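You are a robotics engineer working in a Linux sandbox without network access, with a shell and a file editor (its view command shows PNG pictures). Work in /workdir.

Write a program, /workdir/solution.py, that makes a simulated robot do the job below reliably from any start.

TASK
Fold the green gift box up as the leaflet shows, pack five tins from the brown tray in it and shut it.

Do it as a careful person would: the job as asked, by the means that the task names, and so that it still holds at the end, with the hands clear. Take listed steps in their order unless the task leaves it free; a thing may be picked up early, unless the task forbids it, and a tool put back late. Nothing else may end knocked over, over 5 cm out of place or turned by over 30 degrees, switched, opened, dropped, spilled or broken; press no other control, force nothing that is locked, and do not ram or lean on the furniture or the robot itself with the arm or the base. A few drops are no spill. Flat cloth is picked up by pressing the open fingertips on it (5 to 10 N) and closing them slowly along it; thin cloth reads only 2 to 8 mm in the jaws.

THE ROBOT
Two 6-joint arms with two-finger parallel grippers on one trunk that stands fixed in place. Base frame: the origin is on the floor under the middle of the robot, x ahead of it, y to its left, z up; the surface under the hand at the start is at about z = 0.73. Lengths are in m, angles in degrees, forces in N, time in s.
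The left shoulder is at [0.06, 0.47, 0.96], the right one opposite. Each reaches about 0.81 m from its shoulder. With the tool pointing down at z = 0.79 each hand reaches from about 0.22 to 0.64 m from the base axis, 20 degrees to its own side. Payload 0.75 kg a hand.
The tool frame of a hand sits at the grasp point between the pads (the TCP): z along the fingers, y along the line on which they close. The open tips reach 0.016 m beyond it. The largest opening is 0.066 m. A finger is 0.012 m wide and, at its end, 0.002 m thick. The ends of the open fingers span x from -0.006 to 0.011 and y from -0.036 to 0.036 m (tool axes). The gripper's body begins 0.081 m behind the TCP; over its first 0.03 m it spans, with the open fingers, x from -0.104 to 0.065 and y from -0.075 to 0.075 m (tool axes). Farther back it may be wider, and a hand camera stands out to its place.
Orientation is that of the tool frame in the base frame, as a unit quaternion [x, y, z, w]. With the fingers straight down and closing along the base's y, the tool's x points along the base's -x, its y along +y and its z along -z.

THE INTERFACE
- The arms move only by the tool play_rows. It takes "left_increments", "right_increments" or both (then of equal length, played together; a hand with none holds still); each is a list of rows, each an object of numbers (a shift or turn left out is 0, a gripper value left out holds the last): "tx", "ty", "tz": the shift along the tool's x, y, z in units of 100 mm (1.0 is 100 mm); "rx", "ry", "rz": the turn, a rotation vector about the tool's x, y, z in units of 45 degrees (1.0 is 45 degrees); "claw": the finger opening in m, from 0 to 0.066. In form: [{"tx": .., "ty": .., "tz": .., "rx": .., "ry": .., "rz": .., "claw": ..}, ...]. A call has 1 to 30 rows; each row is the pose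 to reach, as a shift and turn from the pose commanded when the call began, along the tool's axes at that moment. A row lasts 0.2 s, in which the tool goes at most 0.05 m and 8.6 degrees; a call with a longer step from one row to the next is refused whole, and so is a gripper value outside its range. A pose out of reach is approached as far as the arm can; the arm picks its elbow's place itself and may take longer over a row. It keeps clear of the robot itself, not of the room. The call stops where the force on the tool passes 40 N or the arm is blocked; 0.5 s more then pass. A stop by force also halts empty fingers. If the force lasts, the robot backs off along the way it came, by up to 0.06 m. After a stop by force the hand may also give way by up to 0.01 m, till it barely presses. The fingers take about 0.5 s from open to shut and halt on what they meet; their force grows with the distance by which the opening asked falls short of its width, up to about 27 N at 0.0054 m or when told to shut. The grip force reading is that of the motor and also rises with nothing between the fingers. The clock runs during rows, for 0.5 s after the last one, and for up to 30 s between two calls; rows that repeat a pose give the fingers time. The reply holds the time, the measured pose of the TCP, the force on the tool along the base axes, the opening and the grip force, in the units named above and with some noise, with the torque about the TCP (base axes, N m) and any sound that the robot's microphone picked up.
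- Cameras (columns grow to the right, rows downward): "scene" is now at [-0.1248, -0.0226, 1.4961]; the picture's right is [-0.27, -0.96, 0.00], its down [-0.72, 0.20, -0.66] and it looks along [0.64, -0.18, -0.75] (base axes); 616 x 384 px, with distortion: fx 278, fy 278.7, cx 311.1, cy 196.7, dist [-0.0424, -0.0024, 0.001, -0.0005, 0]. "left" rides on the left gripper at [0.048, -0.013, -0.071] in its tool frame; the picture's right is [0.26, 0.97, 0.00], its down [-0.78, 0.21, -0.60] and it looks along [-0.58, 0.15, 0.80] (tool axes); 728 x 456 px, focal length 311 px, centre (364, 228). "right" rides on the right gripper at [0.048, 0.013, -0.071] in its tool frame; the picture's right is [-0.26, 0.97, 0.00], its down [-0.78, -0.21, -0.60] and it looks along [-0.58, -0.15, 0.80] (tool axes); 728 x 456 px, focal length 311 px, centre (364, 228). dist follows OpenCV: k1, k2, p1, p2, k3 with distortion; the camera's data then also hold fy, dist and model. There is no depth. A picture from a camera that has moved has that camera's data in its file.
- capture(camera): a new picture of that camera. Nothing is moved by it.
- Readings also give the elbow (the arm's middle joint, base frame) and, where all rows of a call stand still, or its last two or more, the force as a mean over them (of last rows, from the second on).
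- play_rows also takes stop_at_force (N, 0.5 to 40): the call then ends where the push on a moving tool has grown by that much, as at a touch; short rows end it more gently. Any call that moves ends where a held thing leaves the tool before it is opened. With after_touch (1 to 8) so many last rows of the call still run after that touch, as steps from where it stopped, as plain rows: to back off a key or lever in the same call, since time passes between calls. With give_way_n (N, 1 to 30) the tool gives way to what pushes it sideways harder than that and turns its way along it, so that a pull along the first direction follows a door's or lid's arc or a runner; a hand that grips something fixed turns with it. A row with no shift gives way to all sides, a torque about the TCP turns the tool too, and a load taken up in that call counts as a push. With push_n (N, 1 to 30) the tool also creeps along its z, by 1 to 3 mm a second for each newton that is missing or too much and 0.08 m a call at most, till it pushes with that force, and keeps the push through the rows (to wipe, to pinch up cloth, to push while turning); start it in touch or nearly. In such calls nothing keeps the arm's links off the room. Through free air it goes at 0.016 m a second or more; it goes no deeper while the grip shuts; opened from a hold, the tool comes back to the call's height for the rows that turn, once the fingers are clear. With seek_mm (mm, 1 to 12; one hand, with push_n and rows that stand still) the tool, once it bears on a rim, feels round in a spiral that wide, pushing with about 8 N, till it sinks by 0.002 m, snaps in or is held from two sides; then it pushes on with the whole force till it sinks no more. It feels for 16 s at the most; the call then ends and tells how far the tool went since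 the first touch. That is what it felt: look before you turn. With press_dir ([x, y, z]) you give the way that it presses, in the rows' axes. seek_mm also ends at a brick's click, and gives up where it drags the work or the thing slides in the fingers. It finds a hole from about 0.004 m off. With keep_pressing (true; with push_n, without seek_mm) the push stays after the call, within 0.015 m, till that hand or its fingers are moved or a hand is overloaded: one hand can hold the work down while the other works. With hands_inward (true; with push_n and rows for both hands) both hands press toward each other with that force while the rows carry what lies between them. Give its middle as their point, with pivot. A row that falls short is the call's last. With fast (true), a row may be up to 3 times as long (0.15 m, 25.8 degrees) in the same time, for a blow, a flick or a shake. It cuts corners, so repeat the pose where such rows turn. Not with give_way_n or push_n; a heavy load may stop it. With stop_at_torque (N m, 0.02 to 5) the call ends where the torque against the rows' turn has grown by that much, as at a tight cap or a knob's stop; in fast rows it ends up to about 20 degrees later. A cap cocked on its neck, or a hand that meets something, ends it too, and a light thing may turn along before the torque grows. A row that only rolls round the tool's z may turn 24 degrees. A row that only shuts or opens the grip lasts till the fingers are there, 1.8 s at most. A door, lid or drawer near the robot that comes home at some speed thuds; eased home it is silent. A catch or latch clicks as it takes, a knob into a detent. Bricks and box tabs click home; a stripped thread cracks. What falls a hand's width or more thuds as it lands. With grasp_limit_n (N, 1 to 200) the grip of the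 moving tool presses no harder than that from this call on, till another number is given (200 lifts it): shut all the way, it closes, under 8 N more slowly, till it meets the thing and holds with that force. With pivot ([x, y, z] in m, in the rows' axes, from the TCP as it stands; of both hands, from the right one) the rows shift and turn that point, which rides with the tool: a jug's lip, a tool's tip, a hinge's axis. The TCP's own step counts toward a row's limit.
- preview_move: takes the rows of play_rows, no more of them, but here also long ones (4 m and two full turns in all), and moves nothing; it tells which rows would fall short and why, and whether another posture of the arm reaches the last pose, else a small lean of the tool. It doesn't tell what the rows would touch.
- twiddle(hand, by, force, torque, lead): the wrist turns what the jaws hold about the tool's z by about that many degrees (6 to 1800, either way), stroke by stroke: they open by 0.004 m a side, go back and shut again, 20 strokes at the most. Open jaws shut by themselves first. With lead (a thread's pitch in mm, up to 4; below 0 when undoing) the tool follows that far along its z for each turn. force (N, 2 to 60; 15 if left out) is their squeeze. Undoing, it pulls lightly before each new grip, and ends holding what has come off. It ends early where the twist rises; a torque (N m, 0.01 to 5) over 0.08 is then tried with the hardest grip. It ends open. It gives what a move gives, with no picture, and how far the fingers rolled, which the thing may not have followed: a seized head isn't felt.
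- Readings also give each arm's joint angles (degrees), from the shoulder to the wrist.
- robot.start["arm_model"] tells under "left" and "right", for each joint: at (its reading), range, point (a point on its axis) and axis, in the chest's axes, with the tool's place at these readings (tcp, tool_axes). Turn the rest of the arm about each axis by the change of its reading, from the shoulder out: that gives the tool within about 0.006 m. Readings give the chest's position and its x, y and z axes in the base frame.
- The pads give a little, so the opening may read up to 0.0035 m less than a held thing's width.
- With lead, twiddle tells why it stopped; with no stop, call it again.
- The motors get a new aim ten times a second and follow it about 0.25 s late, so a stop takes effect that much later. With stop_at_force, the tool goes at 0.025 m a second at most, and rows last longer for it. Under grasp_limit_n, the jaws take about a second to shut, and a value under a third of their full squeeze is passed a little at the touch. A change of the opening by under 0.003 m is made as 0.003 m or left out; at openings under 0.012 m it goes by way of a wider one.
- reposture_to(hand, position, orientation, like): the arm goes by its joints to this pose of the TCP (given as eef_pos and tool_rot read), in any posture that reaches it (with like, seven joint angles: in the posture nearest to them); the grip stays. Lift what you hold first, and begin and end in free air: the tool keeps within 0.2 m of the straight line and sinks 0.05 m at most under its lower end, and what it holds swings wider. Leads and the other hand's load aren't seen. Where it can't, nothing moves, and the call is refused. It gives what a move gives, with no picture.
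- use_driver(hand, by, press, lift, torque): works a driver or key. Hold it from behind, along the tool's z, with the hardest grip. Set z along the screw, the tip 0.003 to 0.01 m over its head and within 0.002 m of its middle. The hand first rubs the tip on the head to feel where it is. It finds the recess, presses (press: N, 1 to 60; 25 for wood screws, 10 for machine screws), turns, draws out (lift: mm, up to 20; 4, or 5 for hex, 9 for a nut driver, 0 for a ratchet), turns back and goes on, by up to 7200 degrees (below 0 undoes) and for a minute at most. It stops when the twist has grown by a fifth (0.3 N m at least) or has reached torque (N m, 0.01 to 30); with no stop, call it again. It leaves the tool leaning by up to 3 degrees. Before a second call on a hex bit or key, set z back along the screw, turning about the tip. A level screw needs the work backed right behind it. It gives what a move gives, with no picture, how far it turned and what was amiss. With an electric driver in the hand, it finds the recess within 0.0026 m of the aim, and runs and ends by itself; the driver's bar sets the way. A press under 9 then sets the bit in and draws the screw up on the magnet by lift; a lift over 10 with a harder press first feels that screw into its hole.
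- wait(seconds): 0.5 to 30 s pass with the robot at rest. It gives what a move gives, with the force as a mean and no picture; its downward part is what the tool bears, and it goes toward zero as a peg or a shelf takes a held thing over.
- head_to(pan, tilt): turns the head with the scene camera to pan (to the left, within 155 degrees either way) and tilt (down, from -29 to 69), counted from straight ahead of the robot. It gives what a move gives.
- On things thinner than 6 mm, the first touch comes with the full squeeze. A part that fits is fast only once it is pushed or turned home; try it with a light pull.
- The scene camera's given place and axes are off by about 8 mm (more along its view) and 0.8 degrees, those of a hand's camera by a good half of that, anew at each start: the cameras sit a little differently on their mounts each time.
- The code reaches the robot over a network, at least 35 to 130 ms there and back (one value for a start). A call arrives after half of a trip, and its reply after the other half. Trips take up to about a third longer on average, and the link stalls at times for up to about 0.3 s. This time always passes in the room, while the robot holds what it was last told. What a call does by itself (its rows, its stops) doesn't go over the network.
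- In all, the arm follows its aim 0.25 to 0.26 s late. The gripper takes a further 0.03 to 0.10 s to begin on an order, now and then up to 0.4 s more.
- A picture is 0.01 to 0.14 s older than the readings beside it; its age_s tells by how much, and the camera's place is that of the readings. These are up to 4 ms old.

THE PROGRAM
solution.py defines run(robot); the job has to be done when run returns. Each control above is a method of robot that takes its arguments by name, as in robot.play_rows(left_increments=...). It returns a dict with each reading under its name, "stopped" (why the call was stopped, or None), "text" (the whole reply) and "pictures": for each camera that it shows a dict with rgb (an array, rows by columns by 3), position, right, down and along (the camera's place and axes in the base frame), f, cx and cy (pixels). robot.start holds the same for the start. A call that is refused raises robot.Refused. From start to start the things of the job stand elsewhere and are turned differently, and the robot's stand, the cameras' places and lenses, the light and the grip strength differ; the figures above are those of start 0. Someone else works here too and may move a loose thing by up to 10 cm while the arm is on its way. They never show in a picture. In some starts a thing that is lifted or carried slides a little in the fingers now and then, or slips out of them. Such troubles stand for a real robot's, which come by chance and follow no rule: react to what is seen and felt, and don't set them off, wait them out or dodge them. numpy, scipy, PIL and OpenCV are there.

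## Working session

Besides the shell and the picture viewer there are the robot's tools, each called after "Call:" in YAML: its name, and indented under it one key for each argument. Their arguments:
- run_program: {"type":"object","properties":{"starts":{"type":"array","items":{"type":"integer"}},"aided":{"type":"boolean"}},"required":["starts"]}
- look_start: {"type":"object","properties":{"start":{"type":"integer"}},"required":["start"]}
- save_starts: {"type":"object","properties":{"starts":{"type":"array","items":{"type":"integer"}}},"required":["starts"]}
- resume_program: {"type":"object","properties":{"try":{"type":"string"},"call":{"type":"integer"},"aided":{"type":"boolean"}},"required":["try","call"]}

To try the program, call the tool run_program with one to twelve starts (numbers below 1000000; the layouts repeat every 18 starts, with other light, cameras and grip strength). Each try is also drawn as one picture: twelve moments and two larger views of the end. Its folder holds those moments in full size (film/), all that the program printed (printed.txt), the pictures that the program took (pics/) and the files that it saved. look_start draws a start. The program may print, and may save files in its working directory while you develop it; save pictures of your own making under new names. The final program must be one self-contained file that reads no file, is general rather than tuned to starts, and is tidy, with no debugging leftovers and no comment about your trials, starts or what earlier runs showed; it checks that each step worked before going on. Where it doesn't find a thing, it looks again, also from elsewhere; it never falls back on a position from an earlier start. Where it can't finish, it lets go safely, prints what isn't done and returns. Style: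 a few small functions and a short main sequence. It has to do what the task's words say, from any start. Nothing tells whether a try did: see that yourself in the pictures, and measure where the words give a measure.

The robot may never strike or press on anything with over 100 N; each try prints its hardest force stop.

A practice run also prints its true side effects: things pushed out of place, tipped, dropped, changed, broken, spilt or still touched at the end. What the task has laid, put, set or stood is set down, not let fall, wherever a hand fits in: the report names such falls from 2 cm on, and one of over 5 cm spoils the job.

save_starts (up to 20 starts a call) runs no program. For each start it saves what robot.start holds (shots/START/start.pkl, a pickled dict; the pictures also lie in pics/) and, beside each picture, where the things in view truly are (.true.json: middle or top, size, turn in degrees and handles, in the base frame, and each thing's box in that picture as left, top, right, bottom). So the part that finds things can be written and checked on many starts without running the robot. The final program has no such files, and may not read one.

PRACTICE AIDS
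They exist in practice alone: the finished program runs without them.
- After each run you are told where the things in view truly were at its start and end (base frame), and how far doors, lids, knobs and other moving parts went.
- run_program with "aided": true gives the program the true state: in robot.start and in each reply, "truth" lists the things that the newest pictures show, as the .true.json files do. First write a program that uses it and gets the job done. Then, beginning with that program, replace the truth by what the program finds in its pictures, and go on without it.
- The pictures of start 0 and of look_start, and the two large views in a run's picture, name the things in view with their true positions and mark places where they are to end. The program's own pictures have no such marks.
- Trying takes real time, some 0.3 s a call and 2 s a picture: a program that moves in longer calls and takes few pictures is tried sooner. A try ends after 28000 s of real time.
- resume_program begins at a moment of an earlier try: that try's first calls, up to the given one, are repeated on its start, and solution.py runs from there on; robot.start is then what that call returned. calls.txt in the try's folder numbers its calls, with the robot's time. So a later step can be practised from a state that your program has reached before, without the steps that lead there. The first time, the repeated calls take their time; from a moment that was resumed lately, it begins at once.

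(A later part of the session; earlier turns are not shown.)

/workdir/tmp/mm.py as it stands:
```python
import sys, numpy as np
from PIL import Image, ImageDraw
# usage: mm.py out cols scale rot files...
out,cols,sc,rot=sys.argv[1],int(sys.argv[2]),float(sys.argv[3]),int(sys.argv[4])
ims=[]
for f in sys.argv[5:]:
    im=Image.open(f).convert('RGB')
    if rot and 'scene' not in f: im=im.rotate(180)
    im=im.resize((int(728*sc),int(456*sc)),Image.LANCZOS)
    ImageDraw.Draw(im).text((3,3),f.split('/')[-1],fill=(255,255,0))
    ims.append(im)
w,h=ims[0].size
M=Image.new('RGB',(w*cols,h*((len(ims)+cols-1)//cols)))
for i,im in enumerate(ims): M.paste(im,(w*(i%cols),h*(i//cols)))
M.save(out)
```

```bash
cd /workdir && cat src/d_room.py src/e_steps.py src/f_setup.py
```

```text
# ---------------------------------------------------------------- the room

def gap_to_block(points, frame, low, high):
    local = apply(inv(frame), points)
    outside = np.maximum(low - local, local - high)
    return norm(outside.clip(0), axis=-1) + outside.max(-1).clip(None, 0)


def grid(*axes):
    return np.stack(np.meshgrid(*axes, indexing="ij"), -1).reshape(-1, len(axes))


def find_rim(view, mask, rim, guess, span):
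    """The place on the table at which the mask holds just inside a rim and not outside it, and how well."""
    place, span, even = np.array(guess, float), np.array(span, float), np.linspace(-1, 1, 31)
    for inset in (20, 8):
        places = place + grid(even, even, even) * span
        inner, outer = (np.nan_to_num(view.sample(mask, view.project(apply(on_table(*places.T), rim(each))))).mean(1)
                        for each in (inset, -inset))
        order = np.argsort(outer - inner)[:20]
        place = places[order][abs(places[order, 2] - places[order[0], 2]) < 20].mean(0)
        span = np.array([30, 40, 15])
    return on_table(*place), (inner - outer).max()


def leaflet_rim(inset):
    corners = [(0, y * (210 - inset), z) for y, z in ((1, 200), (1, inset), (-1, inset), (-1, 200))]
    return apply(turn(y=27), edge_points(corners, 20, closed=False)[0])


def tray_rim(inset):
    corners = [(x * (67.5 - inset), y * (105 - inset), 14) for x, y in ((1, 1), (1, -1), (-1, -1), (-1, 1))]
    return edge_points(corners, 15)[0]


class Room:
    """What hands and box have to keep clear of: the robot's plate, the leaflet, the tray and other low things."""

    CELL = 4.0
    XS, YS = np.arange(100, 900, CELL), np.arange(-700, 900, CELL)

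    def __init__(self, view, box):
        around = view.project(apply(box.pose(), BLANK_EDGES[0] * [1.15, 1.08, 0]))
        wood = np.log(8 + np.array([view.sample(view.rgb[..., i], around) for i in range(3)]))
        wood = np.median(wood[:, wood[0] > np.nanmax(wood[0]) - 0.5], 1)
        r, g, b = (np.log(8 + view.rgb) - wood).transpose(2, 0, 1)
        white = np.clip((b - r) / 0.15, 0, 1) * (g > -0.6) * (1 - view.green)
        foot, self.leaflet_seen = find_rim(view, white, leaflet_rim, (620, 150, 0), (220, 400, 40))
        self.leaflet = foot @ turn(y=27)
        red = np.argwhere(view.from_above(r - g, self.XS[:140], self.YS, TABLE + 30) > 0.6)
        middle = np.median(red, 0) * self.CELL + [self.XS[0], self.YS[0]] if len(red) else (400, -200)
        self.tray, self.tray_seen = find_rim(view, np.clip(-g / 0.7, 0, 1) * (r > g), tray_rim, (*middle, 0), (50, 50, 90))
        things = (view.from_above(r - b, self.XS, self.YS, TABLE + 20) > 0.5).astype(np.uint8)
        things = cv2.morphologyEx(things, cv2.MORPH_OPEN, np.ones((5, 5)))
        self.free = cv2.distanceTransform(1 - things, cv2.DIST_L2, 5) * self.CELL

    def gap(self, points):
        cells = np.rint((points[..., :2] - [self.XS[0], self.YS[0]]) / self.CELL).astype(int)
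        cells = cells.clip(0, np.array(self.free.shape) - 1)
        return np.min([np.maximum(self.free[cells[..., 0], cells[..., 1]] - 2, points[..., 2] - TABLE - 33),
                       gap_to_block(points, np.eye(4), (-400, -700, 800), (164, 700, 835)),
                       gap_to_block(points, self.tray, (-68, -105, -50), (68, 105, 15)),
                       gap_to_block(points, self.leaflet, (0, -213, -50), (80, 213, 300))], 0)


# ---------------------------------------------------------------- planning

# Balls that fill a hand above its fingers: middle and radius.
BALLS = np.array([(-6, -63, -109, 16), (-6, 63, -109, 16), (-6, -35, -112, 19), (-6, 35, -112, 19), (-4, 0, -135, 34),
                  (-50, 0, -128, 22), (-84, 0, -126, 28), (45, 0, -98, 22), (0, 0, -175, 34), (0, 0, -60, 20)])
ROOMY = 10.0


def balls(arm, q, poses):
    """Middles and radii of the balls that fill hand and forearm."""
    out, up = 59.55 * np.cos(q[..., 1]) + 300 * np.sin(q[..., 1]), 300 * np.cos(q[..., 1]) - 59.55 * np.sin(q[..., 1])
    elbow = np.stack([out * np.cos(q[..., 0]), out * np.sin(q[..., 0]), up], -1)[..., None, :] + arm.shoulder[:3, 3]
    forearm = elbow + np.linspace(0, 1, 6)[:, None] * (apply(poses, [(0, 0, -216)]) - elbow)
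    return np.concatenate([apply(poses, BALLS[:, :3]), forearm], -2), np.r_[BALLS[:, 3], np.full(6, 36)]


def leeway(rig, arm, poses):
    """How much room arm and hand have along each series of poses, for both ways of bending the wrist.

    Counts mm of clearance or reach and degrees to a joint's limit alike. Gives the first joint angles too.
    """
    q, slack = arm.postures(poses)
    q = np.unwrap(q, axis=-2)
    middles, radii = balls(arm, q[0], poses)
    clear = np.minimum((rig.room.gap(middles) - radii).min(-1), slack - 5)
    limit = np.minimum(q - LIMITS[0], LIMITS[1] - q).min(-1) / DEG - 12
    return np.minimum(np.minimum(limit, abs(q[..., 4]) / DEG - 15), clear).min(-1), q[..., 0, :]


def choose(rig, arm, ways):
    """Of several ways, each a list of poses on the box, the first of the roomiest, and the joints that begin it."""
    room, first = leeway(rig, arm, rig.box.pose() @ np.array(list(ways.values())))
    score = room.clip(None, 2 * ROOMY) + room.clip(None, ROOMY) * 3 - np.linspace(0, 6, len(ways))
    best = np.unravel_index((score - abs(first - arm.q).max(-1)).argmax(), score.shape)
    if room[best] < -8:
        raise Failed(f"the {arm.name} hand has no room")
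    return list(ways)[best[1]], first[best]


def best_place(rig, tasks):
    """The nearest place for the box at which each task, an arm and its ways, has room; None if it has already."""
    def room_at(places):
        frames = on_table(*places.T)[:, None, None]
        return np.min([leeway(rig, arm, frames @ np.array(list(ways.values())))[0].max((0, 2)) for arm, ways in tasks], 0)

    here = rig.box.place()
    room = room_at(here[None])[0]
    if room > 0.6 * ROOMY:
        return None
    outline = apply(inv(rig.box.pose()), rig.box.points())
    best = np.array([380.0, 200, 0])
    for span, counts in (((100, 160, 36), (11, 11, 7)), ((15, 24, 9), (7, 7, 7))):
        places = best + grid(*(np.linspace(-1, 1, count) for count in counts)) * span
        clear = np.min([rig.room.gap(apply(on_table(*(places + share * (here - places)).T), outline)).min(1) + share * 16
                        for share in (0, 0.5)], 0) - 6
        places, clear = places[clear >= min(0, clear.max())], clear[clear >= min(0, clear.max())]
        rooms = np.minimum(room_at(places), clear)
        index = (rooms.clip(None, 1.5 * ROOMY) - norm((places - here) * [1, 1, 2], axis=1) / 40).argmax()
        best = places[index]
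    return best if rooms[index] > room + 3 else None


def path_clearance(rig, arm, path):
    """The least gap at each point of a path of joint angles, to room, table, box and the other arm."""
    def filled(arm, path):
        poses = np.array([arm.pose(q) for q in path])
        middles, radii = balls(arm, np.array(path), poses)
        fingers = apply(poses, [(0, side * (arm.width / 2 + up / 5), -up) for side in (1, -1) for up in (8, 45)])
        return np.concatenate([middles, fingers], 1), np.r_[radii, 8, 18, 8, 18]

    other = rig.arms[arm.side > 0]
    (middles, radii), (others, sizes) = filled(arm, path), filled(other, [other.q])
    apart = (norm(middles[:, :, None] - others[0], axis=-1) - sizes).min(-1)
    return (np.min([rig.room.gap(middles), rig.box.gap(middles), middles[..., 2] - TABLE, apart], 0) - radii).min(1)


def travel(rig, arm, pose, near=None, claw=None):
    """Takes the hand through free air to the pose, by way of higher places if something is in the way."""
    goal = arm.solve(pose, near)
    if goal is None:
        raise Failed(f"the {arm.name} hand cannot reach {pose[:3, 3].round()}")

    def route(lift, aside):
        change = np.array([aside * arm.side, -lift, 0, 0, 0, 0]) * DEG
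        stops = [arm.q, arm.q + change, goal + change, goal] if change.any() else [arm.q, goal]
        return np.vstack([np.linspace(a, b, 1 + max(steps(arm.pose(a), arm.pose(b), 35, 7), int(abs(a - b).max() / DEG / 7)))[1:]
                          for a, b in zip(stops, stops[1:])])

    enough = min(25, path_clearance(rig, arm, [arm.q, goal]).min() - 2)
    best = (-np.inf, None)
    for detour in ((0, 0), (8, 0), (18, 0), (15, 20), (32, 0), (30, 45), (15, -20)):
        path = route(*detour)
        best = max(best, (path_clearance(rig, arm, path).min(), path), key=lambda each: each[0])
        if best[0] >= enough:
            break
    rig.play(arm, [*best[1], goal], [arm.claw if claw is None else claw] * (len(best[1]) + 1))


# ---------------------------------------------------------------- handling the box

def hand(x, y, z, yaw, lean_x=0.0, lean_y=0.0):
    """A hand that points down, its camera facing yaw, its wrist leaning so many degrees towards +x and +y."""
    return shift(x, y, z) @ turn(-lean_y, lean_x) @ turn(z=yaw) @ turn(y=180)


def lead(rig, arm, *poses, **options):
    """Moves the hand through poses that are given on the box."""
    box = rig.box.pose()
    rig.move(arm, *[(box @ each[0], each[1]) if isinstance(each, tuple) else box @ each for each in poses], **options)


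def survey(rig, arm, loose=(), slid=6.0):
    rig.box.measure([rig.look(arm)], loose, slid)


def approach(rig, arm, ways):
    """Brings the open hand to the start of the best of the ways and looks at the box from there."""
    way, joints = choose(rig, arm, ways)
    start = rig.box.pose() @ ways[way][0]
    if steps(arm.pose(), start, 25, 12) > 1 or abs(joints - arm.q).max() > 1:
        travel(rig, arm, start, joints, claw=66)
        survey(rig, arm)
    return way


def pressing(u, v, yaw, lean, height=0.0):
    """Both fingertips on the flat card."""
    return shift(u, v, CARD + 5 * abs(np.sin(lean * DEG)) + height) @ turn(z=yaw) @ turn(y=180 + lean)


def hold_down(rig, arm, spot, force):
    lead(rig, arm, pressing(*spot, 10), pace=20)
    lead(rig, arm, pressing(*spot), pace=5, press=force)


def let_go(rig, arm, height=100):
    rig.move(arm, shift(z=10) @ arm.pose(), shift(z=height) @ arm.pose(), pace=20, free=False)


def slide_box(rig, place):
    """Slides the box over the table with the fingertips of a hand."""
    there = inv(rig.box.pose()) @ on_table(*place)
    stages = [blend(np.eye(4), there, share) for share in (0, 0.5, 1)]
    ways = {spot: [pressing(*spot, 110)] + [stage @ pressing(*spot) for stage in stages]
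            for lean in (0, 20, -20) for v in (20, -15) for yaw in range(0, 360, 45) for spot in [(0, v, yaw, lean)]}
    arm = max(rig.arms, key=lambda arm: min(ROOMY, leeway(rig, arm, rig.box.pose() @ np.array([*ways.values()]))[0].max()))
    spot = approach(rig, arm, ways)
    hold_down(rig, arm, spot, 8)
    goal = on_table(*place) @ pressing(*spot)
    way = between(arm.pose(), goal)[:2]
    rig.move(arm, goal, pace=10, press=8, push=4 * way / (norm(way) + 5))
    rig.box.put(arm.pose() @ inv(pressing(*spot)))
    let_go(rig, arm, 130)
    survey(rig, arm, slid=10)


def make_room(rig, *tasks):
    """Slides the box to where the hands have room for the tasks, if need be."""
    for _ in range(3):
        place = best_place(rig, tasks)
        if place is None:
            return
        slide_box(rig, place)


# ---------------------------------------------------------------- raising a panel from the table

class Grip:
    """Poses of a hand whose fingers close across a panel's crease.

    The panel's slope counts from flat, the hand's roll from upright towards the inside.
    """

    def __init__(self, box, name, along, yaw, lean):
        a, b, *others = PANELS[name][1]
        line = (b - a) / norm(b - a)
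        self.crease = shift(*(a + b) / 2 + line * along)
        self.crease[:3, :2] = np.c_[np.cross(line, (0, 0, 1)), line]
        self.width = -apply(inv(self.crease), others)[:, 0].min()
        self.wrist = shift(z=5 * abs(np.sin(lean * DEG))) @ turn(x=lean) @ turn(z=yaw) @ turn(y=180)
        self.box, self.name = box, name

    def lookout(self):
        return self.crease @ shift(25, 0, 115) @ self.wrist @ shift(x=25)

    def pinch(self, inset, roll, opening, height=0.0):
        """The inner fingertip on the card, so far inside the crease."""
        height += CARD / 2 + 2.1 * np.sin(max(roll, 0) * DEG)
        return self.crease @ shift(inset, 0, height) @ turn(y=roll) @ shift(-opening / 2) @ self.wrist

    def edge(self, slope):
        creases = CREASES.get(self.name, [self.name])
        extra = (slope - self.box.slope(self.name)) / len(creases)
        frame = self.box.frame(self.name, {name: self.box.state[name] + extra for name in creases})
        return frame @ self.crease @ shift(-self.width, 0, -CARD / 2)

    def fork(self, slope, roll, depth, opening):
        """The panel's edge against the outer finger, so deep between the fingers."""
        return self.edge(slope) @ turn(y=roll - slope) @ shift(opening / 2 + depth / 10, 0, -depth) @ self.wrist

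    def push(self, slope, roll, depth, opening):
        """The outer fingertip on the panel's outside, so far from its edge."""
        return self.edge(slope) @ shift(depth) @ turn(y=roll - slope) @ shift(opening / 2) @ self.wrist


CREASES = {"lining": ["front", "rim", "lining"], "lid": ["back", "lid"]}
STATIONS = {"near side": (0, 55, -55), "far side": (0, 55, -55), "near wing": (15, -15, 45), "far wing": (-15, 15, -45),
            "flap": (0, 40, -40), "lining": (0, 15, -15)}
SPAN = 60.0


def pinch_ways(box, name):
    grips = {way: Grip(box, name, *way[::-1]) for way in product((0, 10, -10), (90, -90), STATIONS[name])}
    return {grip: [grip.lookout(), *(grip.pinch(SPAN + 3 - grip.width, roll, 66) for roll in (-2, 15, 32))]
            for grip in grips.values()}


def bend_ways(box, name):
    grips = {way: Grip(box, name, *way[::-1]) for way in product((0, 12, -12, 25, -25), (90, -90), STATIONS[name])}
    return {grip: [grip.lookout(), grip.fork(14, -8, 9, 24), grip.fork(36, -13, 18, 18), grip.fork(100, 15, 18, 2),
                   grip.fork(125, 40, 18, 2)] for grip in grips.values()}


def pinch_up(rig, arm, name):
    """Lifts a panel that lies flat: one finger presses beside its crease, the other takes its edge along."""
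    grip = approach(rig, arm, pinch_ways(rig.box, name))
    inset, raised = SPAN - grip.width, grip.edge(rig.box.slope(name))[2, 3]
    above = grip.pinch(inset + 3, -2.3, 66, 6)
    lead(rig, arm, shift(z=15) @ above, above, pace=20)
    rig.settle(arm, rig.box.pose() @ above)
    lead(rig, arm, grip.pinch(inset + 3, -2.3, 66), pace=4, press=18)
    forces = {"press": 18, "push": 4 * (rig.box.pose() @ grip.crease)[:2, 0]}
    lead(rig, arm, *[grip.pinch(inset + 4, -2.3, SPAN)] * 2, claw=0, grasp_limit_n=13, **forces)
    tell(rig, arm, 'sq', grip)
    if arm.width > grip.width:
        beyond = arm.width - grip.width
        rolls = np.arange(1, 33, 3.0)
        spans = beyond * np.cos(rolls * DEG) + np.sqrt(grip.width**2 - (beyond * np.sin(rolls * DEG) + 1.5 + raised) ** 2)
        with suppress(Failed):
            lead(rig, arm, *[grip.pinch(inset + 6 + roll / 3, roll, span) for roll, span in zip(rolls, spans)], **forces)
    tell(rig, arm, 'rolled', grip)
    pose = arm.pose()
    rig.move(arm, shift(z=5) @ pose, (shift(z=12) @ pose, 66), shift(z=35) @ pose, pace=15, free=False)
    rig.box.put(rig.box.pose() @ shift(*10 * grip.crease[:2, 0]))
    return grip


def bend(rig, arm, name, top, seconds=0):
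    """Takes a raised panel between the fingers and bends it on, if the grip allows as far as the slope top."""
    grip = approach(rig, arm, bend_ways(rig.box, name))
    slope = rig.box.slope(name)
    roll = max(slope - 90, -8 if slope < 25 else -13)
    depth = min(grip.edge(slope)[2, 3] - 2, 18)
    askew = (roll + 90 - slope) * DEG
    opening = depth * (np.tan(askew) - 0.1) + CARD / np.cos(askew)
    ready = grip.fork(slope, roll, depth, opening + 4)
    lead(rig, arm, ready @ shift(z=-depth - 15), ready, claw=opening + 14, pace=18)
    rig.settle(arm, rig.box.pose() @ ready, within=1.5, tries=3)
    tell(rig, arm, 'in', grip)
    lead(rig, arm, ready, shift(z=3) @ ready, claw=0, free=False)
    tell(rig, arm, 'sq', grip)
    for rolls in ((roll + 5, 5), (17, 29, 40)):
        if arm.width > 0.8:
            askew = np.arctan2(arm.width - 2, depth + 2) / DEG
            lead(rig, arm, *[grip.fork(roll + 90 - askew, roll, depth, arm.width) for roll in rolls], free=False)
            tell(rig, arm, 'roll', grip)
    if 0.8 < arm.width < 4.5 and depth > 14 and top > 130:
        lead(rig, arm, (grip.push(135, 35, depth, 12), 12), (grip.push(min(145, top), 15, depth, 32), 32),
             grip.push(top, 0, depth, 32), press=6)
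        if seconds:
            rig.robot.wait(seconds=seconds)
        tell(rig, arm, 'top', grip)
        lead(rig, arm, *[grip.push(slope, 0, depth, 32) for slope in (140, 115, 85)], free=False)
    else:
        lead(rig, arm, grip.fork(100 - askew, 10, depth, arm.width), free=False)
    rig.move(arm, arm.pose() @ shift(z=-6), arm.pose() @ shift(z=-35), claw=50, pace=15, free=False)
    return grip


def raise_panel(rig, name, least, tops):
    """Folds a panel until it stays at the least slope; tops are the slopes to overbend it to, one after another."""
    arm, tops = rig.left, list(tops)
    for _ in range(10):
        slope = rig.box.slope(name)
        if slope >= least or not tops:
            return
        make_room(rig, (arm, bend_ways(rig.box, name)), *[(arm, pinch_ways(rig.box, name))] * int(slope < 9))
        if slope < 9:
            grip, reach = pinch_up(rig, arm, name), (0, 34)
        else:
            grip, reach = bend(rig, arm, name, *tops[0]), (slope - 4, 60 if slope < 20 else 116)
        lead(rig, arm, grip.lookout(), claw=66, pace=25, grasp_limit_n=200)
        survey(rig, arm, {name: reach})
        if rig.box.slope(name) > 70:
            tops.pop(0)
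    raise Failed(f"the {name} does not come up")


# ---------------------------------------------------------------- getting ready

def park(rig, arm):
    rig.swing(arm, hand(330, 560 * arm.side, 1020, -30 * arm.side))


def learn_arm(rig, arm, place):
    """Looks at the blank from several postures and learns the arm's errors from that."""
    shots = []
    for v, yaw, lean_x, lean_y, height in ((60, 10, 0, 5, 250), (0, 60, -20, 30, 150), (120, 110, 15, 20, 200),
                                           (-60, 150, 20, 35, 170), (-90, 90, 0, 45, 130), (-40, 40, 20, 10, 140),
                                           (200, -10, -15, -15, 170), (220, -60, 0, -5, 220), (0, -20, 0, 30, 190)):
        for extra in range(0, 50, 5):
            target = apply(on_table(*place), (0, v if arm.side > 0 else v / 3 - 80, 0))
            pose = hand(*target, -yaw * arm.side, lean_x, (lean_y + extra) * arm.side)
            pose = pose @ shift(z=height / pose[2, 2])
            pose[0, 3] = np.clip(pose[0, 3], 290, 400)
            if arm.solve(shift(10, -10 * arm.side) @ pose) is not None:
                rig.swing(arm, pose, claw=66)
                arm.read(rig.robot.wait(seconds=0.5))
                picture = rig.robot.capture(camera=arm.name)["pictures"][arm.name]
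                shots.append((arm.q, View(picture), picture))
                break
    return calibrate(arm, shots, place)
```

```bash
cd /workdir && cat dev/harness.py dev/x9.py dev/x8.py mk.py sh.sh; ls; ls runs 2>/dev/null | tail -5
```

```text
import pickle as _pk, base64 as _b64, traceback as _tb
np.set_printoptions(suppress=True,linewidth=200,precision=1)
class Spy:
    def __init__(s,r): s.r=r; s.n=0; s.start=r.start; s.Refused=r.Refused; s.truth={}; s.pics=[]; s.tag=''; s.trace=[]
    def __getattr__(s,k):
        f=getattr(s.r,k)
        def g(**kw):
            r=f(**kw); s.n+=1
            if 'time' in r: s.t=r['time']
            for line in r['text'].split('\n'):
                if any(w in line.lower() for w in('sound','heard','click','thud','short')): print('   !!',s.n,line[:200])
                if 'out of reach' in line and G.get('strict',1): raise RuntimeError(line)
            if k=='capture':
                s.truth={t['name'].replace('green gift box','').strip() or 'box':t for t in r.get('truth') or []}
                c=kw['camera']; p=r['pictures'][c]; name=f'v{s.n:04d}_{c}_{s.tag}'
                cv2.imwrite(name+'.jpg',np.asarray(p['rgb'])[...,::-1],[1,95])
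                rig=G.get('rig'); arm={'left':rig.left,'right':rig.right}.get(c)
                v=View({**p,'rgb':np.zeros((4,4,3))})
                s.pics.append((name,{a:b for a,b in p.items() if a!='rgb'},arm.pose()@arm.camera_mount() if arm else v.pose@nudge(rig.head_errors),r.get('truth'),[(a.pose(),a.width) for a in rig.arms],dict(rig.box.state) if hasattr(rig,'box') else None,G.pop('ask',None)))
            return r
        return g
G={}
def mark(name,**extra):
    rig=G['rig']; G.update(extra)
    st=dict(arms=[a.__dict__ for a in rig.arms],rig={k:_enc(v) for k,v in rig.__dict__.items() if k not in('robot','left','right','arms','reply')},G={k:(('obj',type(v).__name__,{a:b for a,b in v.__dict__.items() if b is not rig}) if type(v).__name__ in('Box','Room') else v) for k,v in G.items() if k!='rig'},n=rig.robot.n)
    _pk.dump(st,open(f'state_{name}.pkl','wb')); print('MARK',name,'call',rig.robot.n,'t',getattr(rig.robot,'t',0))
def snap(tag,*cams):
    rig=G['rig']; rig.robot.tag=tag; T={}
    for c in cams or ('scene',): rig.robot.capture(camera=c); T.update(rig.robot.truth)
    rig.robot.tag=''
    ab=lambda k:''.join(w[0] for w in k.split()).upper()
    print(rig.robot.n,tag,T.get('box',{}).get('centre'),T.get('box',{}).get('yaw'),T.get('box',{}).get('tilt'),' '.join(f"{ab(k)}={t['now']:.0f}" for k,t in sorted(T.items()) if abs(t.get('now',0))>0.5))
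    return T
def where(arm,B,tag=''):
    p=inv(B)@arm.pose(); e=between(arm.nominal(arm.q),arm.aim)
    print('   ',tag,arm.name,p[:3,3],'z',np.round(p[:3,2]*100),'w',round(arm.width,1),'F',G['rig'].reply[arm.name+'_contact_force'],'grip',G['rig'].reply[arm.name+'_finger_force'],'q',(arm.q/DEG).round().astype(int)[3:],'dq',(arm.q-arm.goal)/DEG)
_play=Rig.play
def _traced(self,arm,path,claws=None,free=True,**o):
    try: _play(self,arm,path,claws,free,**o)
    finally:
        r=self.reply; self.robot.trace.append(dict(n=self.robot.n,arm=arm.name,q=arm.q,aimq=arm.solve_nominal(arm.aim,arm.q),goal=arm.goal,way=arm.way,free=free,F=r[arm.name+'_contact_force'],T=r[arm.name+'_torque'],stopped=r['stopped'],pose=arm.pose(),w=arm.width))
Rig.play=_traced
def run(robot):
    spy=Spy(robot); rig=G['rig']=Rig(spy)
    if STATE:
        st=_pk.loads(_b64.b64decode(STATE))
        for a,d in zip(rig.arms,st['arms']): a.__dict__.update(d)
        rig.__dict__.update({k:_dec(v) for k,v in st['rig'].items()}); spy.n=st['n']; rig.reply=robot.start
        for k,v in st['G'].items():
            if isinstance(v,tuple) and len(v)==3 and isinstance(v[0],str) and v[0]=='obj':
                o=object.__new__(globals()[v[1]]); o.__dict__.update(v[2]); v=o
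            G[k]=v
    try: experiment(rig)
    except Exception: print('EXC',' > '.join(f'{f.name}:{f.lineno}' for f in _tb.extract_tb(__import__('sys').exc_info()[2])),_tb.format_exc().strip().split('\n')[-1])
    _pk.dump(spy.pics,open('pics.pkl','wb'))
    _pk.dump(spy.trace,open('trace.pkl','wb'))
    print(' '*2500+'.')
TN={'front':'front wall','rim':'wall top','lining':'inner wall','back':'back wall','lid':'lid','flap':'lid flap'}
for _a,_b in(('near','left'),('far','right')):
    for _n in('side','front ear','back ear'): TN[f'{_a} {_n}']=f'{_b} {_n}'
    TN[f'{_a} wing']=f'{_b} lid wing'
def report(box,n=None,T=None):
    T=G['rig'].robot.truth if T is None else T
    print('      est',np.array([box.state[k] for k in('x','y','yaw')]),' '.join(f"{k}={box.state[k]:.0f}/{T.get(TN[k],{}).get('now',np.nan):.0f}"+(f'({n[k]})' if n else '') for k in TN if abs(box.state[k])>0.5 or abs(T.get(TN[k],{}).get('now',0))>1),sum(n.values()) if n else '')
def see(tag,box,loose=(),cams=('right',),slid=4):
    rig=G['rig']; rig.robot.tag=tag; T={}; V=[]
    for c in cams: V.append(rig.look({'left':rig.left,'right':rig.right}.get(c))); T.update(rig.robot.truth)
    rig.robot.tag=''; n=box.measure(V,loose,slid); print(rig.robot.n,tag,end=''); report(box,n,T); return T


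def _enc(v): return ('obj',type(v).__name__,v.__dict__) if type(v).__name__ in('Box','Room') else v
def _dec(v):
    if isinstance(v,tuple) and len(v)==3 and isinstance(v[0],str) and v[0]=='obj':
        o=object.__new__(globals()[v[1]]); o.__dict__.update(v[2]); return o
    return v
def tell(rig,arm,tag,grip=None):
    P=inv(rig.box.pose()@(grip.crease@shift(z=-1.5) if grip else np.eye(4)))@arm.pose(); tips=apply(P,[(0,arm.width/2,0),(0,-arm.width/2,0)])
    tips=tips[np.argsort(tips[:,0])][:,::2] if grip else tips
    ang=''
    if tag in G.get('snaps',()):
        rig.robot.tag=tag; rig.robot.capture(camera=arm.name); rig.robot.tag=''; T=rig.robot.truth
        ang=' '.join(f"{k}={T[TN[k]]['now']:.0f}" for k in TN if TN[k] in T and abs(T[TN[k]]['now']-rig.box.state[k])>3)
    print(f"  {rig.robot.n} {rig.robot.t:.0f}s {tag:7}",np.round(tips,1).tolist(),'w',round(arm.width,1),'g',rig.reply[arm.name+'_finger_force'],'F',np.round(rig.reply[arm.name+'_contact_force']).astype(int),'J5',round(arm.q[4]/DEG),ang)
_survey=survey
def survey(rig,arm,loose=(),slid=6.0):
    G['ask']=(loose,slid); rig.robot.tag='s'; r=_survey(rig,arm,loose,slid); rig.robot.tag=''; T=rig.robot.truth; box=rig.box
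    b=T.get('box'); print(f' {rig.robot.n} see',box.place(),'true',b and (np.round(np.multiply(b['centre'][:2],1000)),b['yaw']),' '.join(f"{k}={box.state[k]:.0f}/{T.get(TN[k],{}).get('now',np.nan):.0f}" for k in TN if k in loose or abs(box.state[k]-T.get(TN[k],{}).get('now',box.state[k]))>3))
    if G.get('cheat'):
        ch={k:T[TN[k]]['now'] for k in TN if TN[k] in T and abs(T[TN[k]]['now']-box.state[k])>4}
        if ch: box.state.update(ch); box.measure([rig.look(arm)],(),6); print('      CHEAT',box.place())
    return r
_choose=choose
def choose(rig,arm,ways):
    way,q=_choose(rig,arm,ways); print(' choose',arm.name,list(ways).index(way),way if isinstance(way,tuple) else '','room',leeway(rig,arm,rig.box.pose()@np.array(ways[way]))[0].max().round(),(q/DEG).round()[3:]); return way,q
_slide=slide_box
def slide_box(rig,place):
    print('SLIDE',rig.box.place(),'->',place); return _slide(rig,place)
def experiment(rig):
    for n in ('far side','near side'):
        raise_panel(rig,n,84,[(160,0),(170,0),(170,20)]); mark(n.split()[0])
def experiment(rig):
    L,R=rig.arms; rig.box=Box(G['place'])
    rig.move(R,shift(z=60)@R.pose(),pace=25)
    for a in rig.arms: park(rig,a)
    rig.room=Room(rig.look(),rig.box); print(rig.room.leaflet[:2,3],rig.room.leaflet_seen,rig.room.tray[:2,3],rig.room.tray_seen)
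    mark('room',cheat=1,snaps=('rolled','top'))
    for n in ('far side','near side'):
        raise_panel(rig,n,84,[(160,0),(170,0),(170,20)]); mark(n.split()[0])
import sys,glob,base64,pickle
src=''.join(open(f).read() for f in sorted(glob.glob('/workdir/src/*.py')))
if len(sys.argv)>1:
    st=''
    if len(sys.argv)>2:
        d=glob.glob(f'/workdir/runs/{int(sys.argv[2].split("_")[0]):03d}_'+('start'+sys.argv[2].split('_')[1] if '_' in sys.argv[2] else '*'))[0]; b=open(f'{d}/state_{sys.argv[3]}.pkl','rb').read(); st=base64.b64encode(b).decode(); print('resume',d.split('/')[-1],pickle.loads(b)['n'])
    src+=f'STATE={st!r}\n'+open('/workdir/dev/harness.py').read()+open(f'/workdir/dev/{sys.argv[1]}.py').read()
open('/workdir/solution.py','w').write(src.rstrip()+'\n'); compile(src,'solution.py','exec')
#!/bin/bash
# show last run: printed text and a montage of pictures matching $1 (regex)
D=${4:-$(ls -d /workdir/runs/* | tail -1)}; echo $D; date; sed 's/ *$//' $D/printed.txt | grep -v '^----' | cut -c1-260
F=$(ls $D/v*.jpg | grep -E "${1:-_[a-z]+_.+\.jpg}" | grep -v '_\.jpg$' | head -${5:-20})
[ -n "$F" ] && python3 /workdir/tmp/mm.py /workdir/tmp/a.jpg ${2:-3} ${3:-0.6} 1 $F
true
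dev
mk.py
old
pics
runs
sh.sh
shots
solution.py
src
start0
tmp
020_start15
021_start15
022_start15
023_start15
024_start15
```

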